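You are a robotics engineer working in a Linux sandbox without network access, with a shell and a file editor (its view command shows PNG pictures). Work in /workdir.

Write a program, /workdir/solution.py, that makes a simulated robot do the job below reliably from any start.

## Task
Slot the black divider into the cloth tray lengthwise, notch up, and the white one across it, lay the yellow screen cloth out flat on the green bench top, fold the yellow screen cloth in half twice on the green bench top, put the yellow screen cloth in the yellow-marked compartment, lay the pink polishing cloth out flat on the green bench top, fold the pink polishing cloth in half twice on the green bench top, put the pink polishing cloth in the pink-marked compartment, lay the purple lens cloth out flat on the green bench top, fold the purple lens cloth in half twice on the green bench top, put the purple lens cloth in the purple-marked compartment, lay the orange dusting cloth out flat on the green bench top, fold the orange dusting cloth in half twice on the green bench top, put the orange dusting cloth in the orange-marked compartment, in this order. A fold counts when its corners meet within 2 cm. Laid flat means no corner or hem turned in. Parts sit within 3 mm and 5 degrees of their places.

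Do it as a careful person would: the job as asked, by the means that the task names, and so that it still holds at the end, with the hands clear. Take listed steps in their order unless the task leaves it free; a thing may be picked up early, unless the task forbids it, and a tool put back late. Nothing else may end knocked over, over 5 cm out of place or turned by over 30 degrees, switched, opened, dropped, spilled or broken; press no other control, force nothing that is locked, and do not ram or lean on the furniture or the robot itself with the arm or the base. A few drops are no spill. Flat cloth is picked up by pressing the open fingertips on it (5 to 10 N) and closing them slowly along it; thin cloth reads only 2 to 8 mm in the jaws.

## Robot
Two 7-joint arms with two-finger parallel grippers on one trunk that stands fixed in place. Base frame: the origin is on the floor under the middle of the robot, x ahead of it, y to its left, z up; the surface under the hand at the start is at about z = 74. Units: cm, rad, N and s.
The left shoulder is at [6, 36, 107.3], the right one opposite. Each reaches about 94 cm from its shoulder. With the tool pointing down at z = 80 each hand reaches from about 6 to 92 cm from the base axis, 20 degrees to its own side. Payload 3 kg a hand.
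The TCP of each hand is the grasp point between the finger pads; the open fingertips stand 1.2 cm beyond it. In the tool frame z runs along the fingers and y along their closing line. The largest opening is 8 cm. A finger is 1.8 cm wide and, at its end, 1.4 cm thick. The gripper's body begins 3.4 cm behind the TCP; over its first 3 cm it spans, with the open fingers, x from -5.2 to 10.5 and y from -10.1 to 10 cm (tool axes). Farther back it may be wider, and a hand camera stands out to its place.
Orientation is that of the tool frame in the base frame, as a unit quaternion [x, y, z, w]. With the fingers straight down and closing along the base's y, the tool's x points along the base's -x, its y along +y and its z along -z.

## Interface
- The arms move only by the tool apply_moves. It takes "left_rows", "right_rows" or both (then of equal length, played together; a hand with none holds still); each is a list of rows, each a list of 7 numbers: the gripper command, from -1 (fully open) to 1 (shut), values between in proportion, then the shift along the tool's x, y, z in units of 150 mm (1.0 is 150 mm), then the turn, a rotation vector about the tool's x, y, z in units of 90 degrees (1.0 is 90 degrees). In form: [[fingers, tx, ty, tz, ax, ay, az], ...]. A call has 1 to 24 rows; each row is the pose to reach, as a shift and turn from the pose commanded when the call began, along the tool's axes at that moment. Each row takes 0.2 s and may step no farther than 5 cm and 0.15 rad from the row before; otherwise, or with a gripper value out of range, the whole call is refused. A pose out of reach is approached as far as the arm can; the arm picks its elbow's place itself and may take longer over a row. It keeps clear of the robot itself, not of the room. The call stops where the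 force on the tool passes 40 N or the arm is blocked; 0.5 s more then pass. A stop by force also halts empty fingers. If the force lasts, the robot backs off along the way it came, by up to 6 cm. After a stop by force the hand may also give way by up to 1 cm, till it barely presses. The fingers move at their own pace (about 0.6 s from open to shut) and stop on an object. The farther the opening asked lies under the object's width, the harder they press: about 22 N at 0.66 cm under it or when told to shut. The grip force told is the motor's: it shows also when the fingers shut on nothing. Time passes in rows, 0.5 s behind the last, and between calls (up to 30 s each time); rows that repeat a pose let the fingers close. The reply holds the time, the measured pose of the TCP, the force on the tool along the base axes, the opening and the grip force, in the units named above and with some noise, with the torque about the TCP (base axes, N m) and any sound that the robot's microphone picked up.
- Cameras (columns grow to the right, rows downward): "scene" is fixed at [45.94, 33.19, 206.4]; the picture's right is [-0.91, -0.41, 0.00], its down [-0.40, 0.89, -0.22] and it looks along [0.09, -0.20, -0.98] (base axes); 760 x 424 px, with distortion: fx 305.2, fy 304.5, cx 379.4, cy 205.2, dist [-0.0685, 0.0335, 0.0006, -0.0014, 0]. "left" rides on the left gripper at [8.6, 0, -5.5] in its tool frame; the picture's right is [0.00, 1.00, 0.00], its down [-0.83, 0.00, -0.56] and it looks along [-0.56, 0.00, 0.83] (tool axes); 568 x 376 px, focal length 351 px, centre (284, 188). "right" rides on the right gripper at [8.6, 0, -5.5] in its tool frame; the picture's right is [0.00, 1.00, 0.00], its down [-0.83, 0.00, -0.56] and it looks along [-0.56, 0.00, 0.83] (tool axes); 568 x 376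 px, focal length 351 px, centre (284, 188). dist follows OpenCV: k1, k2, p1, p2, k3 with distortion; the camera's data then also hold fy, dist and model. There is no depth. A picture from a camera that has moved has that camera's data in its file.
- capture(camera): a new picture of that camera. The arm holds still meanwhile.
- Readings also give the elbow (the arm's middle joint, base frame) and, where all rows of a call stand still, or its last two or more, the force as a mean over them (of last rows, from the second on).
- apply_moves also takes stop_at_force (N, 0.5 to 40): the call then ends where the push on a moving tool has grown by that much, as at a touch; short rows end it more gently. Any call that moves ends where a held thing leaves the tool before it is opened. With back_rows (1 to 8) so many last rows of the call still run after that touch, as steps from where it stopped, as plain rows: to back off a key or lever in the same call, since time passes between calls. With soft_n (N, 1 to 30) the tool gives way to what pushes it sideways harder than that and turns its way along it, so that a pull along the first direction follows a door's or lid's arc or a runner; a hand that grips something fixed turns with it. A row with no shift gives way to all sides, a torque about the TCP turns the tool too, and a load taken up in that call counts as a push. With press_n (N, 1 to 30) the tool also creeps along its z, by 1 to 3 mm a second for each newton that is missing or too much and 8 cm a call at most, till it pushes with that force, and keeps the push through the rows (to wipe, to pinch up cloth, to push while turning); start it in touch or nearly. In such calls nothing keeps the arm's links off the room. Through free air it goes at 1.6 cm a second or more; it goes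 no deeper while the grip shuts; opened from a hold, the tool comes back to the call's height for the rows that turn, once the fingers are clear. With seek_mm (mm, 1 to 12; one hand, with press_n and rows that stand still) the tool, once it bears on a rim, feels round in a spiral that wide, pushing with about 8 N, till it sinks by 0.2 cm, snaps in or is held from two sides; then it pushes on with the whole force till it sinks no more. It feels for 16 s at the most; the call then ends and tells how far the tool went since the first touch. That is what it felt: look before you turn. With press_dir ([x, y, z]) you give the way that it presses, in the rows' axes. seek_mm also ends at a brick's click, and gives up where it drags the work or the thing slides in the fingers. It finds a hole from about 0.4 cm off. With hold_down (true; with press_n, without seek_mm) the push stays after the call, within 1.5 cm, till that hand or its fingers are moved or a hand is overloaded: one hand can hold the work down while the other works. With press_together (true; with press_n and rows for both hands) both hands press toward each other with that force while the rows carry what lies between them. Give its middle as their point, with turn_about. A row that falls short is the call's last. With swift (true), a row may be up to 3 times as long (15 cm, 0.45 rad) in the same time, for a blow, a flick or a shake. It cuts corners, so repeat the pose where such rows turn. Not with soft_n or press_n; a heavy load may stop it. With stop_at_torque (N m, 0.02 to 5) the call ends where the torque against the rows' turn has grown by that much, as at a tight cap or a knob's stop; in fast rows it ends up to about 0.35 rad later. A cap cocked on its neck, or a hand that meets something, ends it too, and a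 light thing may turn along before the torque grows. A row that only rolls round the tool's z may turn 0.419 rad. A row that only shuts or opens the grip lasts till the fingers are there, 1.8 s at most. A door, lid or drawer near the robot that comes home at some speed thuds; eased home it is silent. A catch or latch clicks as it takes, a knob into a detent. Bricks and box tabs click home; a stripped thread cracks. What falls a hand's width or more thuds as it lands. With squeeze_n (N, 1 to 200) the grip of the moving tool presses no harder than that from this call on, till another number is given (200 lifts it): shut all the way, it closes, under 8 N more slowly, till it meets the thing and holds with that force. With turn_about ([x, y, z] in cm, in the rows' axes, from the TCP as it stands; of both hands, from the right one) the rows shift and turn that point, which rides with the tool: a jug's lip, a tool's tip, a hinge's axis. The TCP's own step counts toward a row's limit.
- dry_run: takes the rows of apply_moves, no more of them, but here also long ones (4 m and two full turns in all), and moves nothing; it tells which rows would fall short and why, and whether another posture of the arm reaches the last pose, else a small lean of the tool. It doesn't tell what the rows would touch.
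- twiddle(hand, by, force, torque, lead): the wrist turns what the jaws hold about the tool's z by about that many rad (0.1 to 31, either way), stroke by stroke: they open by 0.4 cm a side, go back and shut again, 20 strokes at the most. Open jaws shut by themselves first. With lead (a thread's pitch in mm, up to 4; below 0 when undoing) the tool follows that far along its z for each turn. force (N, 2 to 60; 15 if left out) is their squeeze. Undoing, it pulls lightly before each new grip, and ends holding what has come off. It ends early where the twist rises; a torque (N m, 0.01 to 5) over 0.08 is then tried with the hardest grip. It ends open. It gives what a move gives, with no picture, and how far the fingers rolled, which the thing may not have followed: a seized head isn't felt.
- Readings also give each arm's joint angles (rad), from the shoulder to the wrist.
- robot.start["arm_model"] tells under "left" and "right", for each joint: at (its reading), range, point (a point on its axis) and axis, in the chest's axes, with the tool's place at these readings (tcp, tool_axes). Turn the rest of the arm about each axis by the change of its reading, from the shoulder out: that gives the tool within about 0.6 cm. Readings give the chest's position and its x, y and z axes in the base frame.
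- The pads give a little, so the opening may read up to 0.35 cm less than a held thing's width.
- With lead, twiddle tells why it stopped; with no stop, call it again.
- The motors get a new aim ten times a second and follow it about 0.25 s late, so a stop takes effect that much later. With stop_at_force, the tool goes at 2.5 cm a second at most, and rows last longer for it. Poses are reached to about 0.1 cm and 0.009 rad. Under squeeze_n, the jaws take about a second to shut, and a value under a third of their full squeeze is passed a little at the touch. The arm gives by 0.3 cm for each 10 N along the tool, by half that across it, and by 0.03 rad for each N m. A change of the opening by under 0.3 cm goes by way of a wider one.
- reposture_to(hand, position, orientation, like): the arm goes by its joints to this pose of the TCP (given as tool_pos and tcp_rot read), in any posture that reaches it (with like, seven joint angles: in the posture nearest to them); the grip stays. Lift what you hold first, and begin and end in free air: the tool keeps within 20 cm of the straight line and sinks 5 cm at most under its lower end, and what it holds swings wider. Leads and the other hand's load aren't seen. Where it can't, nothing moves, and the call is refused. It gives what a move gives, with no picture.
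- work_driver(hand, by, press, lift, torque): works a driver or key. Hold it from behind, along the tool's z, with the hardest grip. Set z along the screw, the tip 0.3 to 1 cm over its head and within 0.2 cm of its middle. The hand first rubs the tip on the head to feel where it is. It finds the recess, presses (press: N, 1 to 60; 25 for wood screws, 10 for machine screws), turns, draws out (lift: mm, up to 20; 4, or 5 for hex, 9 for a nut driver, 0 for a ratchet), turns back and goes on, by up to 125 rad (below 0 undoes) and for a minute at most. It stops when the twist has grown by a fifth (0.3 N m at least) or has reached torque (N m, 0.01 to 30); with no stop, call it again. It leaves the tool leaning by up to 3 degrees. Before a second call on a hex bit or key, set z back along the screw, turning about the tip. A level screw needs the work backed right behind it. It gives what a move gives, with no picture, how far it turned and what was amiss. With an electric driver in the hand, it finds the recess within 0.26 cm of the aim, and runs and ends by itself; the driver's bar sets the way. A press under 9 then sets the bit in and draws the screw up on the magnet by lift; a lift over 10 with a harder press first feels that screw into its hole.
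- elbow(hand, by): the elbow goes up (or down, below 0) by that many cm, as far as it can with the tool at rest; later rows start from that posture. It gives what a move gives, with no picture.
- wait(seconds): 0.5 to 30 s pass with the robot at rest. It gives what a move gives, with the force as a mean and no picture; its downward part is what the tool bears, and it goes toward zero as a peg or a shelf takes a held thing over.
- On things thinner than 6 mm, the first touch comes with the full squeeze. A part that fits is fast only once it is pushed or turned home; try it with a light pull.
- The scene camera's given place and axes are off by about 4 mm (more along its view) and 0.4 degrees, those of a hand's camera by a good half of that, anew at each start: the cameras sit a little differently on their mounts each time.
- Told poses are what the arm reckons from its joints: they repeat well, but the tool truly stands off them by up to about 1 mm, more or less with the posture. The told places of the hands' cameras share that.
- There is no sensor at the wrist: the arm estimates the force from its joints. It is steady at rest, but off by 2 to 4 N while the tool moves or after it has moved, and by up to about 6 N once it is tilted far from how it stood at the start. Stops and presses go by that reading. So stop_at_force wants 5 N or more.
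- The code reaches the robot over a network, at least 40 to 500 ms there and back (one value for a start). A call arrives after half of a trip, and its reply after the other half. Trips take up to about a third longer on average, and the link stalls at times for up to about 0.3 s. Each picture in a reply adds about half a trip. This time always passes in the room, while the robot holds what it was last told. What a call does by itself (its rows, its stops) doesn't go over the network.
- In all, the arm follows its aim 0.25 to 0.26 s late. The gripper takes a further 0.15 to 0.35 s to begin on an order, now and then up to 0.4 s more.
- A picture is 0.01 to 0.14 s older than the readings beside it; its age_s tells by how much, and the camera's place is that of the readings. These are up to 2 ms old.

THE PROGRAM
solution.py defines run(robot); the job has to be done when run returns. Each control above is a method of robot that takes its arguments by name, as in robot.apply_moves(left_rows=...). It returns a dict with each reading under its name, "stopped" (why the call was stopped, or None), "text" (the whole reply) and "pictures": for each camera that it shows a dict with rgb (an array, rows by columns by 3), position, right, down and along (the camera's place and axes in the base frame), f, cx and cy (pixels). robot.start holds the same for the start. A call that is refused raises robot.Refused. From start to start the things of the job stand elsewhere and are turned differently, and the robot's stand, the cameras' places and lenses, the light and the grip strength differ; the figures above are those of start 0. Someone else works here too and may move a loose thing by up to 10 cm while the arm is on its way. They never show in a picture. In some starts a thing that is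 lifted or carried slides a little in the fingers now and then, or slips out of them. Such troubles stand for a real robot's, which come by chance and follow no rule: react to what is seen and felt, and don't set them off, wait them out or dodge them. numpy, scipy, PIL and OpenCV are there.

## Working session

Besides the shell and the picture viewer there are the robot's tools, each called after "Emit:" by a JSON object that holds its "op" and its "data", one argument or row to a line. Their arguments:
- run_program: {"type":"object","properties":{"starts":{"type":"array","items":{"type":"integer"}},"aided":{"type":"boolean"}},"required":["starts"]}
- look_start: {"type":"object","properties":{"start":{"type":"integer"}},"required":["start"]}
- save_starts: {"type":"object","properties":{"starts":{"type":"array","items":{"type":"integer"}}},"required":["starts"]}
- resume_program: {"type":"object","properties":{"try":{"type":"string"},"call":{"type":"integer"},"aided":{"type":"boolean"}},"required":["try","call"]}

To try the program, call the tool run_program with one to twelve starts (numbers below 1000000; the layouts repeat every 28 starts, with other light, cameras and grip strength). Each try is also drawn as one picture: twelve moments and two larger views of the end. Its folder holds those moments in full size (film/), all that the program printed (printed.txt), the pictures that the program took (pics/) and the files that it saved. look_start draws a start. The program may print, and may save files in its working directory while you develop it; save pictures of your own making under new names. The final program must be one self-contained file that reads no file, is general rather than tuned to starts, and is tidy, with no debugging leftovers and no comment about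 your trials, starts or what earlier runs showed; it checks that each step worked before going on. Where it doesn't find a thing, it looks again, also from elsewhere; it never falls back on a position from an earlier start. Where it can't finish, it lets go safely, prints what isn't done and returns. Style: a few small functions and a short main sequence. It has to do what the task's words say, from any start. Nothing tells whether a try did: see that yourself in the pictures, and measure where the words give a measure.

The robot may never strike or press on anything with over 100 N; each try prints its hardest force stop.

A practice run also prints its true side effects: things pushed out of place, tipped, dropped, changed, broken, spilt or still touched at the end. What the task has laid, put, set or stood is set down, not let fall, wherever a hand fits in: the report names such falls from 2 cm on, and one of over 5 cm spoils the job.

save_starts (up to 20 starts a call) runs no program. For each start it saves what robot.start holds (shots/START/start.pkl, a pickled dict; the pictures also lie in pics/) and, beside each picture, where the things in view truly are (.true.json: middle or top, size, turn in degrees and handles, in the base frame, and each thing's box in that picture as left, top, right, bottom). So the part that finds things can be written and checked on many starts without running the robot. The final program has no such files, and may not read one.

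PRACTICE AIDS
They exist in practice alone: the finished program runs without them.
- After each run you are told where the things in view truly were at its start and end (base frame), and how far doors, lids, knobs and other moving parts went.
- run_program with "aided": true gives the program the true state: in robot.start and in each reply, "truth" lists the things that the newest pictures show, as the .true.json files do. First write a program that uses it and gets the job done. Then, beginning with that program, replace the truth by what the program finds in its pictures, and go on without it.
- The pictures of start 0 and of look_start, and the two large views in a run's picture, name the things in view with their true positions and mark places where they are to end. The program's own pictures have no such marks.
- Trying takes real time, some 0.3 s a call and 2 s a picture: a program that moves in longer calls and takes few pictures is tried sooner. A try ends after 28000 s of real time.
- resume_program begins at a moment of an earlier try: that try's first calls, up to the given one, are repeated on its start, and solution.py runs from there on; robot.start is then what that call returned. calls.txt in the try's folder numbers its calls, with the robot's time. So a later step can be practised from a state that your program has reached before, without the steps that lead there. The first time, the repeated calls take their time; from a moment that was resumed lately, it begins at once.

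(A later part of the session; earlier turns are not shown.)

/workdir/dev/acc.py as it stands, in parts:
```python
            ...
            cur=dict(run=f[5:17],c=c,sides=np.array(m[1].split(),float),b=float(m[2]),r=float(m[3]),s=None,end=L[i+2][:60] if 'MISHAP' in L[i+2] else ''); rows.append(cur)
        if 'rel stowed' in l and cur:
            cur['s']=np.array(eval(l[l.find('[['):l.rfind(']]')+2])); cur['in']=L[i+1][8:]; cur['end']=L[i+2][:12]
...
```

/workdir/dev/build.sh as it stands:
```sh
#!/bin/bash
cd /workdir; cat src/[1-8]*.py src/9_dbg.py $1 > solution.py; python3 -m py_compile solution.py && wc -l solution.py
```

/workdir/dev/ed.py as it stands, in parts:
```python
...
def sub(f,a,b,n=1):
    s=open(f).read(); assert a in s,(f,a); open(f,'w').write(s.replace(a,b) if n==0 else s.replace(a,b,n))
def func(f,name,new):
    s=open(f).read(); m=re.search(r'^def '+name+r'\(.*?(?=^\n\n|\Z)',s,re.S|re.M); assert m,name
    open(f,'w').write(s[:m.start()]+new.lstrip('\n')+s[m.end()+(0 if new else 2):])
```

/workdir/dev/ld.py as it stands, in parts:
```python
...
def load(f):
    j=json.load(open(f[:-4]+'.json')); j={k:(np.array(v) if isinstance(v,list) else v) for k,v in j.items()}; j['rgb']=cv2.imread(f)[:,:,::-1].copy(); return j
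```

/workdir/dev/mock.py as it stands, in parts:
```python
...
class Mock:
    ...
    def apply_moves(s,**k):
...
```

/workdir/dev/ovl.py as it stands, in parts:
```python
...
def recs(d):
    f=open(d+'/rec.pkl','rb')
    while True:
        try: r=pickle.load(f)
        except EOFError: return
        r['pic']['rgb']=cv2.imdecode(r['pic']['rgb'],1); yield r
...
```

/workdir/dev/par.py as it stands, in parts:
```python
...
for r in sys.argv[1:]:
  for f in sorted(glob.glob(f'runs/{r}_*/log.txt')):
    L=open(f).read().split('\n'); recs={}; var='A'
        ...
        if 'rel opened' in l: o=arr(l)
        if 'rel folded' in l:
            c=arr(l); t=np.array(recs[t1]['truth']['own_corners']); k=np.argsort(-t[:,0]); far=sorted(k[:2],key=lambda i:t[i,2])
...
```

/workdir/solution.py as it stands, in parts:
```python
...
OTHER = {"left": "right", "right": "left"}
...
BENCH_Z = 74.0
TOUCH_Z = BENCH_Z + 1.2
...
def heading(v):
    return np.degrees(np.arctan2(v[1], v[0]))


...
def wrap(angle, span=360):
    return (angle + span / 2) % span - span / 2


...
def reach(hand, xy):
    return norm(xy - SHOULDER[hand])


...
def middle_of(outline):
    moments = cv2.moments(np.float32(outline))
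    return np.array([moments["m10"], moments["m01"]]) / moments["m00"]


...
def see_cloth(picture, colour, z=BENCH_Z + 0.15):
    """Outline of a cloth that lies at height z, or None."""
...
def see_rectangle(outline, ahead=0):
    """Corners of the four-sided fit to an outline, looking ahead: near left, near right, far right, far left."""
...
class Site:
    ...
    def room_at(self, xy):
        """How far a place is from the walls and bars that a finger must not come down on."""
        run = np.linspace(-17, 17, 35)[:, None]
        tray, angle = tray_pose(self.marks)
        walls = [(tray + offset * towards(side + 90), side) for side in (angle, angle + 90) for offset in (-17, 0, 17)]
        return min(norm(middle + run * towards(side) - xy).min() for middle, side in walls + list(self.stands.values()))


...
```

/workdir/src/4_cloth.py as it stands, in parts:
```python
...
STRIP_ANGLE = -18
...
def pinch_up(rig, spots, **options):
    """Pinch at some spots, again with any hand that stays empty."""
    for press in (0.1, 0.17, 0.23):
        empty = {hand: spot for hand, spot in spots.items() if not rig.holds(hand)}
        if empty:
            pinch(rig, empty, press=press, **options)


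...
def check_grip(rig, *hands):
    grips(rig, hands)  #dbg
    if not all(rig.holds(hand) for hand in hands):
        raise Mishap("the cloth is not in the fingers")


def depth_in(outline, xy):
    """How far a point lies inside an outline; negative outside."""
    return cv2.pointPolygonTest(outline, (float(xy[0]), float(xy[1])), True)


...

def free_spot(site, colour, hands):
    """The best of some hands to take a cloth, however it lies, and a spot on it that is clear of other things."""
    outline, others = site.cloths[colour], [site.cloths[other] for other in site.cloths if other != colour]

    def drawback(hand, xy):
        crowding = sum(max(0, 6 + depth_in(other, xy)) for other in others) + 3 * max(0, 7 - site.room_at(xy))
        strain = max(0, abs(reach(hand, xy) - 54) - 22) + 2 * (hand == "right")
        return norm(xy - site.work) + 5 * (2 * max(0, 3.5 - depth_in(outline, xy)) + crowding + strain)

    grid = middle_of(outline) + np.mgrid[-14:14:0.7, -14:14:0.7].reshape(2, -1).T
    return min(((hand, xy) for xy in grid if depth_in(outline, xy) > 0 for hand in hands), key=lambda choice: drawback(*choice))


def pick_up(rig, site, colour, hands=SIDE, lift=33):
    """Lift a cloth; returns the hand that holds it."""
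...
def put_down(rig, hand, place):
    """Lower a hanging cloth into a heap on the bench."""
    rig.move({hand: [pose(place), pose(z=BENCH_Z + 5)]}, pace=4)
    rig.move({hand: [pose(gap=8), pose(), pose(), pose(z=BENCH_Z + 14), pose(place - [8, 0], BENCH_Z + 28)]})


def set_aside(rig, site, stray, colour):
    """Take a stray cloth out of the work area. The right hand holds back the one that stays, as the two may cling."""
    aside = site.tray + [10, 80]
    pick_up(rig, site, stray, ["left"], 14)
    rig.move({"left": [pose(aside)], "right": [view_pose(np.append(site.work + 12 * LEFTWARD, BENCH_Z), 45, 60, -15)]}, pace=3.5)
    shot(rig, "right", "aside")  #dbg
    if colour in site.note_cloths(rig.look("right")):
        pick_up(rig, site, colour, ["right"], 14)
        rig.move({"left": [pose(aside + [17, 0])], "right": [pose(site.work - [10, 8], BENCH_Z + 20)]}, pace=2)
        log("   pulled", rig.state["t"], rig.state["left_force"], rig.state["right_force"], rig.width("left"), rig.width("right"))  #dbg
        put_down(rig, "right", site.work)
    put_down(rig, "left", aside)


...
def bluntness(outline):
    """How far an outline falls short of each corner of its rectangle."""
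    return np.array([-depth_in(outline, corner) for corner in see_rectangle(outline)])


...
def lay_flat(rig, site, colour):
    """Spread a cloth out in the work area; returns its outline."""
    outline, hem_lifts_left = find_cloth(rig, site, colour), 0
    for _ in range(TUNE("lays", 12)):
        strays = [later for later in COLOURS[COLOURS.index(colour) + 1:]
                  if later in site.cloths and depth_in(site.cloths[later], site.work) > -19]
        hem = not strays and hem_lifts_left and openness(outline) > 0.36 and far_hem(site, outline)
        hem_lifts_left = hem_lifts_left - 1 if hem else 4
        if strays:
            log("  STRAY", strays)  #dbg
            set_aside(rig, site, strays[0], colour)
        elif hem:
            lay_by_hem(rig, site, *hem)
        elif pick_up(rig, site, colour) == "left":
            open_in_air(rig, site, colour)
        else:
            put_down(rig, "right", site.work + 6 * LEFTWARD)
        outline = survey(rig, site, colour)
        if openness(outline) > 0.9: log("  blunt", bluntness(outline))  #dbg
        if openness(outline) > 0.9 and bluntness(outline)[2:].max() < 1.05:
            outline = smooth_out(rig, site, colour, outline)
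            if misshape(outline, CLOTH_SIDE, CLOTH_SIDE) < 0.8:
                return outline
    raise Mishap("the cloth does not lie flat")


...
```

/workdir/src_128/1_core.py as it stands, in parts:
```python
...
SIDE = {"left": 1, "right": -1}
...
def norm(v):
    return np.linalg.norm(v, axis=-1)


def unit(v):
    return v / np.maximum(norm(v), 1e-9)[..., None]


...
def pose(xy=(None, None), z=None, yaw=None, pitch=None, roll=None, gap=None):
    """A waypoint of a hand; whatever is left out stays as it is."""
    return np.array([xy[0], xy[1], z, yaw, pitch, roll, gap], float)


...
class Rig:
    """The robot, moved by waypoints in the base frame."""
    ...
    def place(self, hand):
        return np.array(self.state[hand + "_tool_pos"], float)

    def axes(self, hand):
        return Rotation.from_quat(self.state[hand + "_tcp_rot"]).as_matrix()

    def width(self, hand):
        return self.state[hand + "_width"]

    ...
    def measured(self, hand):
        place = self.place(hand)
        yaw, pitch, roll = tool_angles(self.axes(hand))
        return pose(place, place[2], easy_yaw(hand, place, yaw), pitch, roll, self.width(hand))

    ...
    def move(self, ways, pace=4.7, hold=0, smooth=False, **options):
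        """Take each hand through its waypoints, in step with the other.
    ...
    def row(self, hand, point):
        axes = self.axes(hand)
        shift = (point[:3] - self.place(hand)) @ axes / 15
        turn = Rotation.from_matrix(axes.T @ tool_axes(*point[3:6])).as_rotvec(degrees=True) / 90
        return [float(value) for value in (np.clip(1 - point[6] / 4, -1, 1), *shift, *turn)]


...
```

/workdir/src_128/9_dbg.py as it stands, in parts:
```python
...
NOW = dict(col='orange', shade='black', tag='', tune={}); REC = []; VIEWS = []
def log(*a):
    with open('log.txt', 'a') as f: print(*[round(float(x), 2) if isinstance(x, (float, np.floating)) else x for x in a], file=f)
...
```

View /workdir/runs/129_start262/film.png

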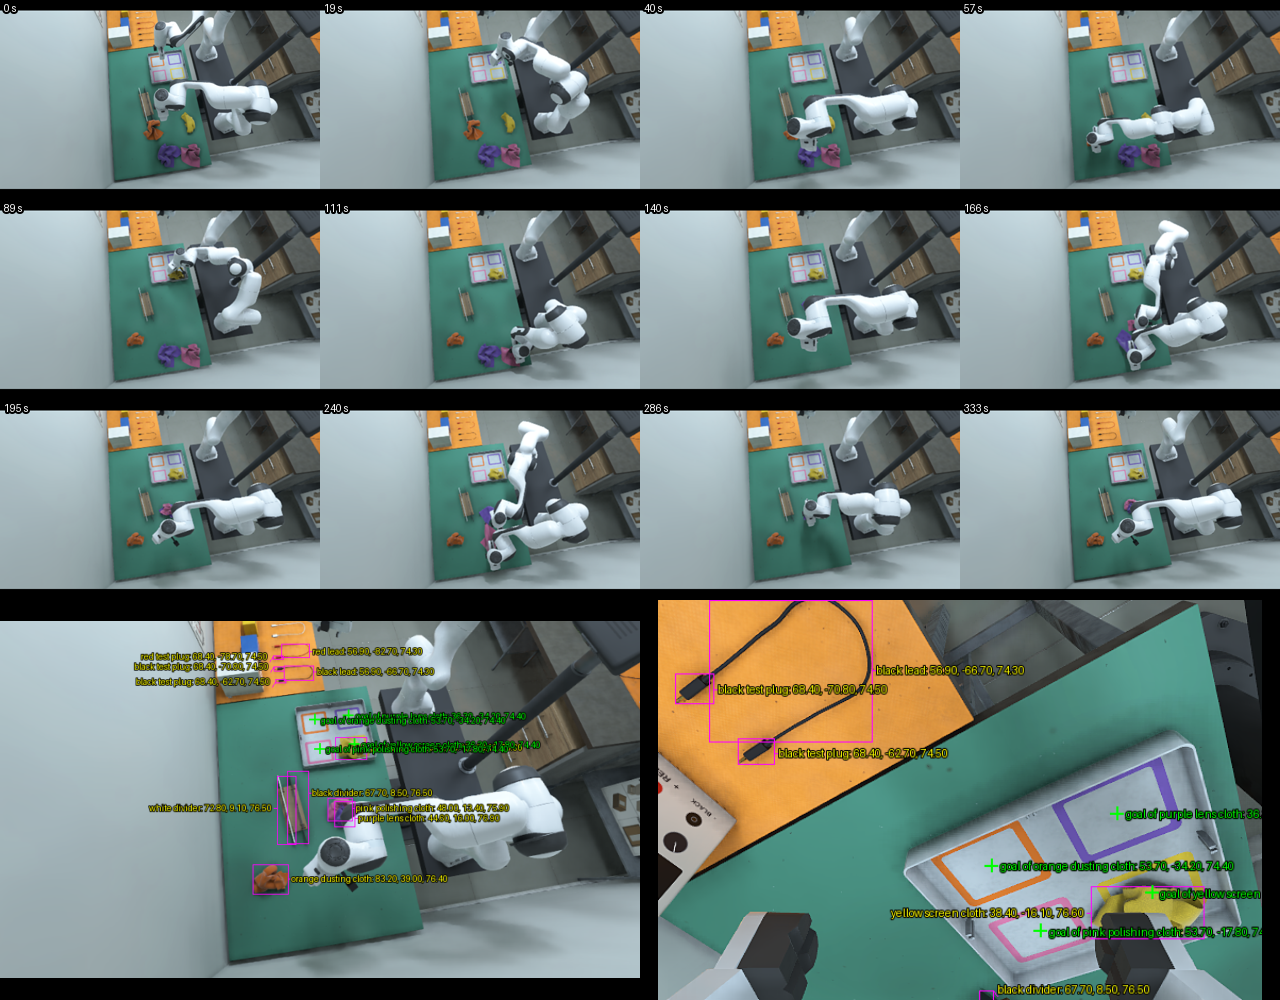

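```bash
cd /workdir; grep -nE " 17[5-9]\.| 180\." runs/129_start262/calls.txt | cut -c1-100; cat > dev/r20.py <<'E'
def _run(robot):
    rig = Rig(robot); NOW['col'] = 'pink'
    for h in SIDE: rig.aim[h][6] = 0
    rig.move({'right': [pose((50, 18), 88)]}, pace=2)
    for force, wig in [(10, 0), (10, 1), (10, 1), (20, 0), (20, 0), (20, 1), (20, 1), (28, 0), (28, 0), (28, 0), (28, 1), (28, 1), (28, 1), (28, 1)]:
        away = unit(rig.place('right') - rig.place('left')); m = rig.measured('right')
        way = [pose(m[:2] + [wig * 3 * np.sin(k * np.pi / 4), 0], m[2] + wig * 3 * (1 - np.cos(k * np.pi / 4))) for k in range(1, 25)]
        rig.state = robot.apply_moves(right_rows=[rig.row('right', np.r_[w[:3], 0, 0, 0, 0]) for w in way], press_n=force, press_dir=(away @ rig.axes('right')).tolist())
        gap = norm(rig.place('right') - rig.place('left'))
        log(rig.state['t'], force, wig, gap, rig.state['left_force'], rig.state['right_force'], rig.width('left'), rig.width('right'), rig.state['stopped'])
        if gap > 62: break
E
bash dev/build.sh dev/r20.py; cat runs/129_start271/log.txt | grep -A3 -B3 yellow | tail -12 | cut -c1-250
```

```text
72:72 176.0 s apply_moves
73:73 177.5 s apply_moves
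74:74 180.1 s apply_moves
1538 solution.py
DONE yellow 91.5
   pinch 112.3 0 [75.44] [(5.0, 0.32)]
   grips 0.32 38.5 [-3.7 -1.1  6.8]
Traceback (most recent call last):
--
  File "solution.py", line 1420, in persist
    return step(rig, site, *what)
  File "solution.py", line 1535, in do_cloth
    if colour != 'yellow': return _do(rig, site, colour)
                                  ~~~^^^^^^^^^^^^^^^^^^^
  File "solution.py", line 1410, in do_cloth
    outline = lay_flat(rig, site, colour)
```

Emit:
{"op": "resume_program", "data": {
  "try": "129_start262",
  "call": 73,
  "aided": true
}}

```text
start 262: the program ran to its end; ended at 255 s after 15 calls; force stops 0; side effects: cl pink is still touched; cl purple is still touched; picture: runs/130_start262/film.png
truly, at the start (base frame, cm): black divider middle [67.7, 8.5, 76.5], turned -83.0 degrees; white divider middle [72.8, 9.1, 76.5], turned -83.0 degrees; yellow screen cloth middle [35.2, 32.4, 75.7], its own corners [[38.9, 31.5, 74.1], [34.3, 40.1, 74.1], [31.3, 26.8, 74.6], [36.6, 21.1, 74.2]], 22% lying open; green bench top top [63.0, 7.5, 74.0], turned 90.0 degrees; yellow-marked compartment top [36.3, -17.8, 74.4], turned -90.0 degrees; pink polishing cloth middle [37.8, 56.6, 75.8], its own corners [[39.9, 49.9, 74.1], [32.4, 58.0, 74.1], [33.6, 68.5, 74.1], [43.0, 52.8, 74.1]], 38% lying open; pink-marked compartment top [53.7, -17.8, 74.4], turned -90.0 degrees; purple lens cloth middle [58.4, 54.9, 75.7], its own corners [[60.9, 58.4, 74.1], [54.4, 65.1, 74.1], [45.5, 55.2, 75.2], [59.2, 46.2, 74.1]], 41% lying open; purple-marked compartment top [36.3, -34.2, 74.4], turned -90.0 degrees; orange dusting cloth middle [67.4, 31.3, 76.4], its own corners [[68.2, 23.7, 75.1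], [60.9, 30.4, 74.1], [58.3, 36.5, 74.8], [76.1, 33.9, 74.1]], 32% lying open; orange-marked compartment top [53.7, -34.2, 74.4], turned -90.0 degrees; cloth tray middle [45.0, -26.0, 76.0], turned -90.0 degrees; divider stand middle [70.3, 8.8, 75.0], turned -83.0 degrees
truly, at the end (base frame, cm): black divider middle [67.7, 8.5, 76.5], turned -83.0 degrees; white divider middle [72.8, 9.1, 76.5], turned -83.0 degrees; yellow screen cloth middle [38.4, -16.1, 76.6], its own corners [[35.6, -19.2, 74.5], [43.3, -16.0, 74.5], [34.1, -19.2, 75.6], [35.0, -13.6, 74.9]], 19% lying open; green bench top top [63.0, 7.5, 74.0], turned 90.0 degrees; yellow-marked compartment top [36.3, -17.8, 74.4], turned -90.0 degrees; pink polishing cloth middle [50.4, 19.6, 87.4], its own corners [[51.5, 18.8, 87.0], [46.0, 22.0, 81.5], [55.0, 24.1, 85.8], [49.5, 28.9, 90.0]], 16% lying open; pink-marked compartment top [53.7, -17.8, 74.4], turned -90.0 degrees; purple lens cloth middle [56.7, 41.4, 79.5], its own corners [[58.9, 40.0, 75.1], [62.5, 38.2, 74.7], [52.2, 27.8, 87.7], [53.4, 53.4, 89.0]], 36% lying open; purple-marked compartment top [36.3, -34.2, 74.4], turned -90.0 degrees; orange dusting cloth middle [83.2, 39.0, 76.4], its own corners [[84.6, 38.3, 74.1], [81.7, 38.4, 74.1], [75.4, 37.0, 74.3], [77.8, 37.0, 74.1]], 20% lying open; orange-marked compartment top [53.7, -34.2, 74.4], turned -90.0 degrees; divider stand middle [70.3, 8.8, 75.0], turned -83.0 degrees
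```

```bash
cd /workdir; cat runs/130_*/log.txt
```

```text
   !! 179.8 1.0 []
185.1 10 0 33.35 [-0.7, -10.5, 0.1] [-0.6, 11.5, -1.1] 0.2 0.88 None
190.5 10 1 32.93 [0.3, -8.5, 0.2] [0.9, 9.5, -1.1] 0.2 0.85 None
195.9 10 1 32.86 [-0.2, -7.2, 1.5] [-0.6, 7.3, 0.1] 0.2 0.85 None
201.2 20 0 34.27 [0.1, -19.3, 1.1] [1.1, 18.8, 0.3] 0.2 0.92 None
206.7 20 0 34.35 [-0.4, -20.2, 0.6] [0.6, 20.2, -0.5] 0.2 0.92 None
212.1 20 1 34.14 [-0.1, -16.8, 0.3] [0.1, 16.4, 0.0] 0.2 0.92 None
217.4 20 1 34.15 [-1.4, -15.5, 1.1] [0.5, 16.2, -0.3] 0.2 0.92 None
222.8 28 0 35.4 [-1.8, -24.1, 1.0] [1.8, 26.7, -0.9] 0.54 0.95 None
228.1 28 0 35.65 [-2.7, -26.1, 1.4] [1.1, 28.6, -0.7] 0.54 0.99 None
233.5 28 0 35.66 [-2.2, -26.6, 1.2] [3.4, 28.7, 0.2] 0.58 0.99 None
238.8 28 1 35.55 [-0.7, -23.9, 1.3] [1.4, 25.0, -0.2] 0.61 0.95 None
244.2 28 1 35.52 [-0.6, -24.1, 1.8] [2.2, 25.1, -1.5] 0.58 0.95 None
249.6 28 1 35.57 [-2.6, -24.6, 0.4] [1.6, 23.6, -0.3] 0.61 0.95 None
254.9 28 1 35.57 [-0.3, -26.2, -0.1] [1.4, 25.7, -0.8] 0.61 0.95 None
```

```bash
cd /workdir; cp src_128/4_cloth.py /tmp/old4.py; cat > /tmp/e.py <<'E'
exec(open('/workdir/dev/ed.py').read())
func(L,'free_spot','')
func(L,'pick_up','''def pick_up(rig, site, colour, hands=SIDE):
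    """Lift a cloth, however it lies, by a spot clear of other things; returns the hand that holds it."""
    outline, others = site.cloths[colour], [site.cloths[other] for other in site.cloths if other != colour]

    def drawback(hand, xy):
        crowding = sum(max(0, 6 + depth_in(other, xy)) for other in others) + 3 * max(0, 7 - site.room_at(xy))
        strain = max(0, abs(reach(hand, xy) - 54) - 22) + 2 * (hand == "right")
        return norm(xy - site.work) + 5 * (2 * max(0, 3.5 - depth_in(outline, xy)) + crowding + strain)

    grid = middle_of(outline) + np.mgrid[-14:14:0.7, -14:14:0.7].reshape(2, -1).T
    hand, spot = min(((hand, xy) for xy in grid if depth_in(outline, xy) > 0 for hand in hands),
                     key=lambda choice: drawback(*choice))
    if norm(rig.place(OTHER[hand])[:2] - spot) < 30:
        rig.move({OTHER[hand]: [rig.rest[OTHER[hand]]]})
    pinch_up(rig, {hand: pose(spot, TOUCH_Z, 0, 0, 0, 5.5)}, height=1.6)
    rig.move({hand: [pose(z=BENCH_Z + 10), pose(spot + 4 * unit(site.work - spot), BENCH_Z + 33)]}, pace=3.5)
    check_grip(rig, hand)
    return hand
''')
func(L,'set_aside','''def set_aside(rig, site, colour):
    """Heap a cloth whose turn comes later at the back or the side of the bench, whichever is freer."""
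    others = [outline for other, outline in site.cloths.items() if other != colour]
    place = min(site.tray + [[35, 65], [10, 80]], key=lambda xy: sum(max(0, 8 + depth_in(other, xy)) for other in others))
    put_down(rig, pick_up(rig, site, colour, ["left"]), place)
''')
sub(L,'set_aside(rig, site, strays[0], colour)','set_aside(rig, site, strays[0])')
E
python3 /tmp/e.py; bash dev/build.sh
cat > dev/feat.py <<'E'
import sys,re,glob,pickle; sys.path.insert(0,'/workdir')
from solution import *
def arr(l): return np.array(eval(l[l.find('[['):l.rfind(']]')+2]))
def pic(v): return dict(v['pic'],rgb=cv2.imdecode(v['pic']['rgb'],1))
def gap(c): return np.linalg.norm(c[:,None]-c,axis=-1).max()
out=[]
for r in sys.argv[1:]:
  for f in sorted(glob.glob(f'runs/{r}_*/log.txt')):
    L=open(f).read().split('\n'); recs={}
    try:
        fh=open(f.replace('log.txt','rec.pkl'),'rb')
        while True: v=pickle.load(fh); recs[v['t']]=v
    except (EOFError,FileNotFoundError): pass
    for i,l in enumerate(L):
        if ' f1 t ' in l: t1=float(l.split()[4])
        if ' f2 t ' in l: t2=float(l.split()[4])
        if 'rel stowed' in l: out[-1]['in']=gap(arr(l))
        if 'rel folded' in l:
            c=arr(l); b1=see_rectangle(see_cloth(pic(recs[t1]),recs[t1]['col'],74.3),STRIP_ANGLE); h=heading(b1[2]+b1[3]-b1[0]-b1[1])
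            o=see_cloth(pic(recs[t2]),recs[t2]['col'],74.3); b=see_rectangle(o,STRIP_ANGLE); s=norm(b-np.roll(b,-1,0))
            p=c[:,:2]+np.array([[.5],[.25],[0],[0]])*[.707,-.707]+np.array([[0],[0],[0],[.5]])*[.707,.707]
            out.append(dict(run=f[5:17].replace('start',''),s=s,bl=bluntness(o),rag=max(abs(depth_in(np.float32(b),xy)) for xy in o),tilt=wrap(heading(b[3]-b[2])-90-h),e=(c[:2,:2].mean(0)-c[3,:2])@[.707,-.707],g=gap(c),p=np.hypot(gap(p),.4),area=cv2.contourArea(o),dg=norm(b[1]-b[3])-norm(b[0]-b[2])))
pickle.dump(out,open('/tmp/feat.pkl','wb'))
for q in sorted(out,key=lambda q:max(q['bl'].max(),q['rag'])):
    if q['bl'].max()<1.05: print(q['run'],'bl',q['bl'].round(2),'r%.2f'%q['rag'],'sides',q['s'].round(1),'a%d dg%4.1f tilt %4.1f e %4.1f | gap %.1f pred %.1f in %.1f'%(q['area'],q['dg'],q['tilt'],q['e'],q['g'],q['p'],q.get('in',0)))
E
python3 dev/feat.py 126 127 128
```

```text
1516 solution.py
127_212 bl [0.19 0.26 0.18 0.21] r0.26 sides [13.3 12.8 12.6 12.2] a161 dg-0.3 tilt  6.2 e -0.6 | gap 1.2 pred 1.0 in 0.7
127_210 bl [0.14 0.24 0.24 0.2 ] r0.28 sides [12.4 12.8 12.5 12.2] a155 dg 0.0 tilt -0.4 e -0.1 | gap 0.9 pred 0.9 in 1.2
126_191 bl [0.08 0.28 0.27 0.26] r0.29 sides [12.5 13.1 12.8 12.8] a164 dg 0.3 tilt  1.7 e  0.2 | gap 1.2 pred 1.4 in 1.7
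128_224 bl [0.16 0.22 0.29 0.23] r0.30 sides [12.4 12.7 12.5 12.3] a155 dg 0.3 tilt  1.0 e  0.4 | gap 1.1 pred 1.3 in 1.7
126_197 bl [0.32 0.   0.33 0.16] r0.25 sides [12.3 12.7 12.4 12.5] a156 dg-0.4 tilt  0.9 e  0.4 | gap 3.8 pred 4.3 in 13.1
128_206 bl [0.34 0.07 0.36 0.22] r0.27 sides [12.6 12.6 12.7 12.8] a160 dg-0.5 tilt  0.2 e  0.4 | gap 1.2 pred 1.3 in 1.5
127_209 bl [0.37 0.36 0.24 0.22] r0.26 sides [12.9 12.7 12.7 13. ] a164 dg-0.2 tilt  0.3 e  0.5 | gap 1.1 pred 1.4 in 1.6
128_224 bl [0.37 0.06 0.3  0.24] r0.25 sides [12.3 12.4 12.6 12.6] a155 dg-0.5 tilt  1.1 e  0.0 | gap 0.5 pred 0.8 in 1.2
127_219 bl [ 0.32 -0.05  0.11  0.3 ] r0.37 sides [12.3 11.9 12.2 12.5] a149 dg-0.1 tilt -1.1 e -0.4 | gap 1.2 pred 0.6 in 1.3
128_230 bl [0.32 0.1  0.22 0.14] r0.39 sides [12.4 13.1 12.6 12.6] a161 dg-0.1 tilt  1.4 e -0.1 | gap 0.7 pred 1.1 in 1.4
126_199 bl [0.18 0.44 0.16 0.07] r0.30 sides [12.6 13.2 12.2 12.4] a159 dg-0.0 tilt  3.5 e -0.7 | gap 1.3 pred 1.5 in 1.9
126_197 bl [0.15 0.44 0.24 0.23] r0.33 sides [12.3 13.1 12.5 12.5] a159 dg-0.2 tilt  1.0 e -0.5 | gap 1.3 pred 1.5 in 0.0
127_208 bl [0.13 0.45 0.4  0.03] r0.33 sides [12.7 14.  12.8 12.6] a168 dg-0.1 tilt  2.8 e -0.7 | gap 1.5 pred 1.6 in 1.1
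128_235 bl [0.45 0.3  0.32 0.34] r0.35 sides [12.7 12.4 12.7 13.1] a160 dg-0.6 tilt  2.2 e -0.1 | gap 1.3 pred 1.3 in 2.2
126_192 bl [0.42 0.48 0.33 0.43] r0.38 sides [12.5 12.9 12.4 12.9] a159 dg-0.6 tilt  2.1 e -0.4 | gap 1.4 pred 1.7 in 1.7
128_230 bl [0.1  0.48 0.17 0.17] r0.44 sides [13.  13.1 12.6 12.2] a162 dg 0.7 tilt  0.7 e  1.0 | gap 1.6 pred 2.0 in 1.9
127_217 bl [0.03 0.5  0.13 0.15] r0.34 sides [12.8 12.6 12.2 12.6] a157 dg 0.3 tilt -1.9 e -0.9 | gap 1.5 pred 1.1 in 0.5
128_232 bl [0.11 0.52 0.18 0.08] r0.42 sides [12.9 12.8 12.6 12.1] a158 dg 0.3 tilt  2.2 e  1.1 | gap 1.5 pred 2.0 in 1.9
128_229 bl [0.5  0.31 0.11 0.4 ] r0.54 sides [12.2 13.1 12.7 14. ] a168 dg-0.1 tilt  1.3 e -1.7 | gap 2.5 pred 2.8 in 16.4
128_224 bl [0.18 0.54 0.19 0.23] r0.49 sides [12.6 12.9 12.2 12.3] a155 dg 0.5 tilt  1.0 e  0.2 | gap 1.4 pred 1.9 in 2.0
127_208 bl [0.13 0.44 0.57 0.26] r0.47 sides [12.7 14.4 12.7 12.8] a170 dg-0.2 tilt  1.8 e -0.7 | gap 1.8 pred 1.8 in 0.0
128_235 bl [-0.02  0.59  0.28  0.23] r0.51 sides [13.  12.7 12.5 12.3] a158 dg 0.5 tilt  4.1 e  1.9 | gap 2.5 pred 2.7 in 3.2
128_226 bl [0.6  0.43 0.6  0.39] r0.43 sides [12.8 13.9 12.4 12.2] a161 dg-0.6 tilt  6.9 e  0.2 | gap 1.4 pred 1.8 in 2.0
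127_223 bl [0.61 0.51 0.17 0.3 ] r0.48 sides [13.2 12.7 12.7 12.9] a165 dg-0.1 tilt -0.4 e  1.0 | gap 1.3 pred 1.7 in 2.2
126_196 bl [0.63 0.62 0.45 0.34] r0.47 sides [12.8 13.6 12.8 12.8] a167 dg-0.1 tilt  2.4 e  1.1 | gap 3.1 pred 2.9 in 14.8
128_231 bl [0.12 0.65 0.04 0.05] r0.50 sides [12.9 13.6 12.2 12.6] a163 dg 0.5 tilt  0.3 e -0.6 | gap 1.6 pred 1.2 in 1.8
128_231 bl [0.17 0.42 0.65 0.3 ] r0.51 sides [12.7 13.5 12.8 12.5] a164 dg-0.0 tilt  3.5 e -0.2 | gap 1.0 pred 1.2 in 1.1
128_230 bl [0.12 0.65 0.24 0.26] r0.60 sides [13.  12.8 12.8 12.6] a163 dg 0.6 tilt -0.2 e  1.1 | gap 1.8 pred 2.2 in 1.7
126_199 bl [0.52 0.66 0.54 0.14] r0.52 sides [12.8 13.2 12.5 12.7] a161 dg-0.9 tilt  4.0 e -0.9 | gap 1.7 pred 1.8 in 2.6
128_247 bl [0.14 0.66 0.04 0.15] r0.58 sides [12.9 13.  12.4 12.4] a160 dg 0.5 tilt  1.0 e  1.1 | gap 2.0 pred 2.3 in 2.9
126_193 bl [0.09 0.66 0.44 0.26] r0.56 sides [12.8 13.5 12.5 12.5] a163 dg 0.6 tilt -1.2 e -0.5 | gap 1.5 pred 1.7 in 1.9
126_200 bl [0.28 0.72 0.27 0.35] r0.55 sides [13.1 12.8 12.6 12.4] a161 dg 0.1 tilt  0.7 e -1.0 | gap 1.6 pred 1.2 in 1.2
128_226 bl [0.16 0.73 0.31 0.15] r0.48 sides [12.8 13.1 12.5 12.4] a160 dg 0.4 tilt  0.2 e  0.9 | gap 2.0 pred 2.4 in 0.0
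126_196 bl [0.19 0.75 0.35 0.37] r0.62 sides [12.8 14.  12.7 12.5] a167 dg-0.4 tilt  5.7 e -0.7 | gap 3.3 pred 2.5 in 3.4
128_225 bl [0.81 0.54 0.24 0.43] r0.73 sides [12.6 12.9 13.  13.7] a167 dg-0.5 tilt  4.0 e  0.3 | gap 2.3 pred 2.6 in 0.0
127_212 bl [0.66 0.84 0.4  0.14] r0.58 sides [12.8 13.3 12.4 13. ] a164 dg-0.6 tilt  1.0 e -1.0 | gap 1.9 pred 1.7 in 3.0
126_194 bl [0.87 0.56 0.12 0.28] r0.61 sides [12.7 12.9 12.9 14.2] a171 dg-0.7 tilt  1.5 e -0.9 | gap 2.3 pred 2.3 in 2.5
127_205 bl [ 0.04  0.88  0.16 -0.04] r0.63 sides [12.9 13.8 12.  12.1] a160 dg 0.0 tilt  2.8 e -0.9 | gap 2.0 pred 1.6 in 2.0
127_223 bl [0.46 0.88 0.31 0.21] r0.74 sides [12.4 13.5 12.8 14.5] a173 dg-0.9 tilt  2.2 e -1.2 | gap 3.6 pred 2.0 in 0.0
128_228 bl [0.89 0.66 0.56 0.55] r0.61 sides [12.8 12.5 12.9 12.9] a159 dg-1.2 tilt  6.1 e  0.3 | gap 1.4 pred 1.6 in 0.0
128_227 bl [0.82 0.92 0.58 0.37] r0.80 sides [13.4 13.9 12.5 12.7] a169 dg 0.1 tilt  2.0 e  0.5 | gap 2.9 pred 3.3 in 0.0
126_192 bl [0.34 0.96 0.09 0.14] r0.75 sides [13.2 13.5 12.3 12.7] a164 dg-0.3 tilt  1.7 e -0.8 | gap 2.6 pred 2.4 in 0.0
128_229 bl [1.02 0.07 0.21 0.47] r0.80 sides [12.9 13.1 13.1 14.3] a176 dg 0.6 tilt  2.7 e -0.2 | gap 2.7 pred 3.1 in 0.0
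128_232 bl [1.03 0.34 0.32 0.42] r0.69 sides [12.6 12.9 12.5 14.1] a166 dg-1.2 tilt  1.5 e -1.9 | gap 2.3 pred 2.4 in 0.0
```

```bash
cd /workdir; for f in $(grep -lE "does not lie folded|survey .* in t" runs/12[678]_*/log.txt); do awk -v f=$f '/survey .* in t/{s=NR} s&&NR<=s+5&&/MISHAP/{p=14; print "== " f} p>0&&!/elbow/{print substr($0,1,130); p--}' $f; done; grep -h MISHAP runs/12[678]_*/log.txt | sed 's/MISHAP [0-9.]* ([^)]*) //; s/[0-9]\+/N/g' | cut -c1-80 | sort | uniq -c | sort -rn; grep -h "left the tool" runs/12[678]_*/trace.txt | wc -l; grep -h SOUND runs/12[6789]_*/log.txt | head
```

```text
== runs/126_start196/log.txt
MISHAP 439.0 ('yellow',) the cloth does not lie folded in its compartment
  hem flaw 24.8 [ 42.44 -17.5 ] [ 41.88 -29.68]
   pinch 473.9 0 [76.02] [(3.3, 0.23)]
   grips 0.23 20.9 [-2.8  1.9  4. ]
  hang left t 494.5 low -28.4 margin 0.36
   aim turn -58 corner [ 1.5 -0.2  0.2] drops [ 3.8 18.5 19.5 28.5]
   grips 0.23 15.5 [ 1.5 -0.   0.9]
   grips 0.23 15.7 [1.5 0.  0.9]
  hang right t 528.0 low -29.6 margin 0.31
   aim turn 31 corner [ 5.2 -2.   6.8] drops [ 0.9 17.3 21.9 30.4]
   grips 0.21 20.6 [-3.1  6.6  4.8]
   grips 0.21 21.5 [5.1 0.3 8.3] 0.23 16.0 [1.3 0.1 0.8]
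   corners hanging [[67.8, 19.8, 94.7], [65.6, 10.8, 92.3], [57.5, -10.6, 102.3], [59.3, -0.6, 85.8]]
   F [-1.3, 0.5, -1.2] [0.2, -0.2, -0.7]
== runs/126_start197/log.txt
MISHAP 393.8 ('yellow',) the yellow cloth lies rumpled
  hem flaw 26.9 [ 44.99 -17.33] [ 40.36 -30.7 ]
   pinch 420.5 0 [76.36] [(6.4, 0.44)]
   grips 0.37 27.6 [0.5 0.3 4.6]
  hang left t 441.2 low -10.1 margin 0.5
   aim turn -98 corner [ 1.8  0.2 -0.2] drops [ 3.5  4.2  5.6 10.5]
   grips 0.33 7.5 [-0.7  0.   1.3]
   grips 0.33 8.0 [-0.2 -0.   1.2]
  hang right t 481.3 low -31.4 margin 0.3
   aim turn -78 corner [5.  2.7 2.8] drops [ 1.1 19.1 19.2 31.6]
   grips 0.26 27.9 [4.9 0.4 3.2]
   grips 0.24 27.8 [4.9 0.7 3.3] 0.33 7.1 [-0.2  0.   1.1]
   corners hanging [[68.3, 20.3, 99.5], [62.1, 6.6, 91.1], [57.9, -9.7, 102.1], [64.6, 0.0, 86.2]]
   F [0.0, -1.8, 1.3] [-0.3, -1.4, 1.0]
== runs/126_start197/log.txt
MISHAP 937.5 ('yellow',) the cloth does not lie folded in its compartment
Traceback (most recent call last):
  File "solution.py", line 1437, in run
    try: _run(robot)
         ~~~~^^^^^^^
  File "solution.py", line 1376, in run
    persist(steps[0][0], rig, site, steps[0][1])
    ~~~~~~~^^^^^^^^^^^^^^^^^^^^^^^^^^^^^^^^^^^^^
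  File "solution.py", line 1356, in persist
    return step(rig, site, *what)
  File "solution.py", line 1346, in do_cloth
    outline = lay_flat(rig, site, colour)
  File "solution.py", line 1468, in lay_flat
    if rig.state['t'] > LIMIT - 300: raise Exception('time')
== runs/127_start205/log.txt
MISHAP 1105.7 ('purple',) the cloth does not lie folded in its compartment
Traceback (most recent call last):
  File "solution.py", line 1458, in run
    try: _run(robot)
         ~~~~^^^^^^^
  File "solution.py", line 1397, in run
    persist(steps[0][0], rig, site, steps[0][1])
    ~~~~~~~^^^^^^^^^^^^^^^^^^^^^^^^^^^^^^^^^^^^^
  File "solution.py", line 1377, in persist
    return step(rig, site, *what)
  File "solution.py", line 1497, in do_cloth
    if COLOURS.index(colour) >= skip: return _do(rig, site, colour)
                                             ~~~^^^^^^^^^^^^^^^^^^^
  File "solution.py", line 1367, in do_cloth
== runs/128_start229/log.txt
MISHAP 1212.3 ('yellow',) the cloth does not lie folded in its compartment
Traceback (most recent call last):
  File "solution.py", line 1471, in run
    try: _run(robot)
         ~~~~^^^^^^^
  File "solution.py", line 1410, in run
    persist(steps[0][0], rig, site, steps[0][1])
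    ~~~~~~~^^^^^^^^^^^^^^^^^^^^^^^^^^^^^^^^^^^^^
  File "solution.py", line 1390, in persist
    return step(rig, site, *what)
  File "solution.py", line 1380, in do_cloth
    outline = lay_flat(rig, site, colour)
  File "solution.py", line 1502, in lay_flat
    if rig.state['t'] > LIMIT - 310: raise Exception('time')
28
```

```bash
cd /workdir; cat > solution.py <<'E'
import time
def run(robot):
    print(time.time(), time.monotonic(), robot.start['t'])
    s = robot.wait(seconds=2)
    print(time.time(), time.monotonic(), s['t'])
E
```

```text
(no output)
```

Emit:
{"op": "resume_program", "data": {
  "try": "129_start262",
  "call": 73,
  "aided": true
}}

```text
start 262: the program ran to its end; ended at 180 s after 1 calls; force stops 0; side effects: cl pink is still touched; cl purple is still touched; picture: runs/131_start262/film.png
truly, at the start (base frame, cm): black divider middle [67.7, 8.5, 76.5], turned -83.0 degrees; white divider middle [72.8, 9.1, 76.5], turned -83.0 degrees; yellow screen cloth middle [35.2, 32.4, 75.7], its own corners [[38.9, 31.5, 74.1], [34.3, 40.1, 74.1], [31.3, 26.8, 74.6], [36.6, 21.1, 74.2]], 22% lying open; green bench top top [63.0, 7.5, 74.0], turned 90.0 degrees; yellow-marked compartment top [36.3, -17.8, 74.4], turned -90.0 degrees; pink polishing cloth middle [37.8, 56.6, 75.8], its own corners [[39.9, 49.9, 74.1], [32.4, 58.0, 74.1], [33.6, 68.5, 74.1], [43.0, 52.8, 74.1]], 38% lying open; pink-marked compartment top [53.7, -17.8, 74.4], turned -90.0 degrees; purple lens cloth middle [58.4, 54.9, 75.7], its own corners [[60.9, 58.4, 74.1], [54.4, 65.1, 74.1], [45.5, 55.2, 75.2], [59.2, 46.2, 74.1]], 41% lying open; purple-marked compartment top [36.3, -34.2, 74.4], turned -90.0 degrees; orange dusting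 cloth middle [67.4, 31.3, 76.4], its own corners [[68.2, 23.7, 75.1], [60.9, 30.4, 74.1], [58.3, 36.5, 74.8], [76.1, 33.9, 74.1]], 32% lying open; orange-marked compartment top [53.7, -34.2, 74.4], turned -90.0 degrees; cloth tray middle [45.0, -26.0, 76.0], turned -90.0 degrees; divider stand middle [70.3, 8.8, 75.0], turned -83.0 degrees
truly, at the end (base frame, cm): black divider middle [67.7, 8.5, 76.5], turned -83.0 degrees; white divider middle [72.8, 9.1, 76.5], turned -83.0 degrees; yellow screen cloth middle [38.4, -16.1, 76.6], its own corners [[35.6, -19.2, 74.5], [43.3, -16.0, 74.5], [34.1, -19.2, 75.6], [35.0, -13.6, 74.9]], 19% lying open; green bench top top [63.0, 7.5, 74.0], turned 90.0 degrees; yellow-marked compartment top [36.3, -17.8, 74.4], turned -90.0 degrees; pink polishing cloth middle [46.7, 29.1, 86.4], its own corners [[47.7, 29.5, 86.3], [43.1, 33.9, 81.6], [55.3, 31.0, 86.5], [49.0, 33.7, 88.3]], 15% lying open; pink-marked compartment top [53.7, -17.8, 74.4], turned -90.0 degrees; purple lens cloth middle [56.3, 42.8, 79.7], its own corners [[59.5, 39.6, 75.7], [63.0, 37.7, 74.5], [49.2, 32.0, 88.3], [53.6, 54.7, 89.4]], 40% lying open; purple-marked compartment top [36.3, -34.2, 74.4], turned -90.0 degrees; orange dusting cloth middle [83.2, 39.0, 76.4], its own corners [[84.6, 38.3, 74.1], [81.7, 38.4, 74.1], [75.4, 37.0, 74.3], [77.8, 37.0, 74.1]], 20% lying open; orange-marked compartment top [53.7, -34.2, 74.4], turned -90.0 degrees; divider stand middle [70.3, 8.8, 75.0], turned -83.0 degrees
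1798099969.4185312 68155.430782756 177.5
1798099977.6057646 68163.618016458 180.1
```

```bash
cd /workdir; cat runs/131_*/printed.txt
```

```text
1798099969.4185312 68155.430782756 177.5
1798099977.6057646 68163.618016458 180.1
```

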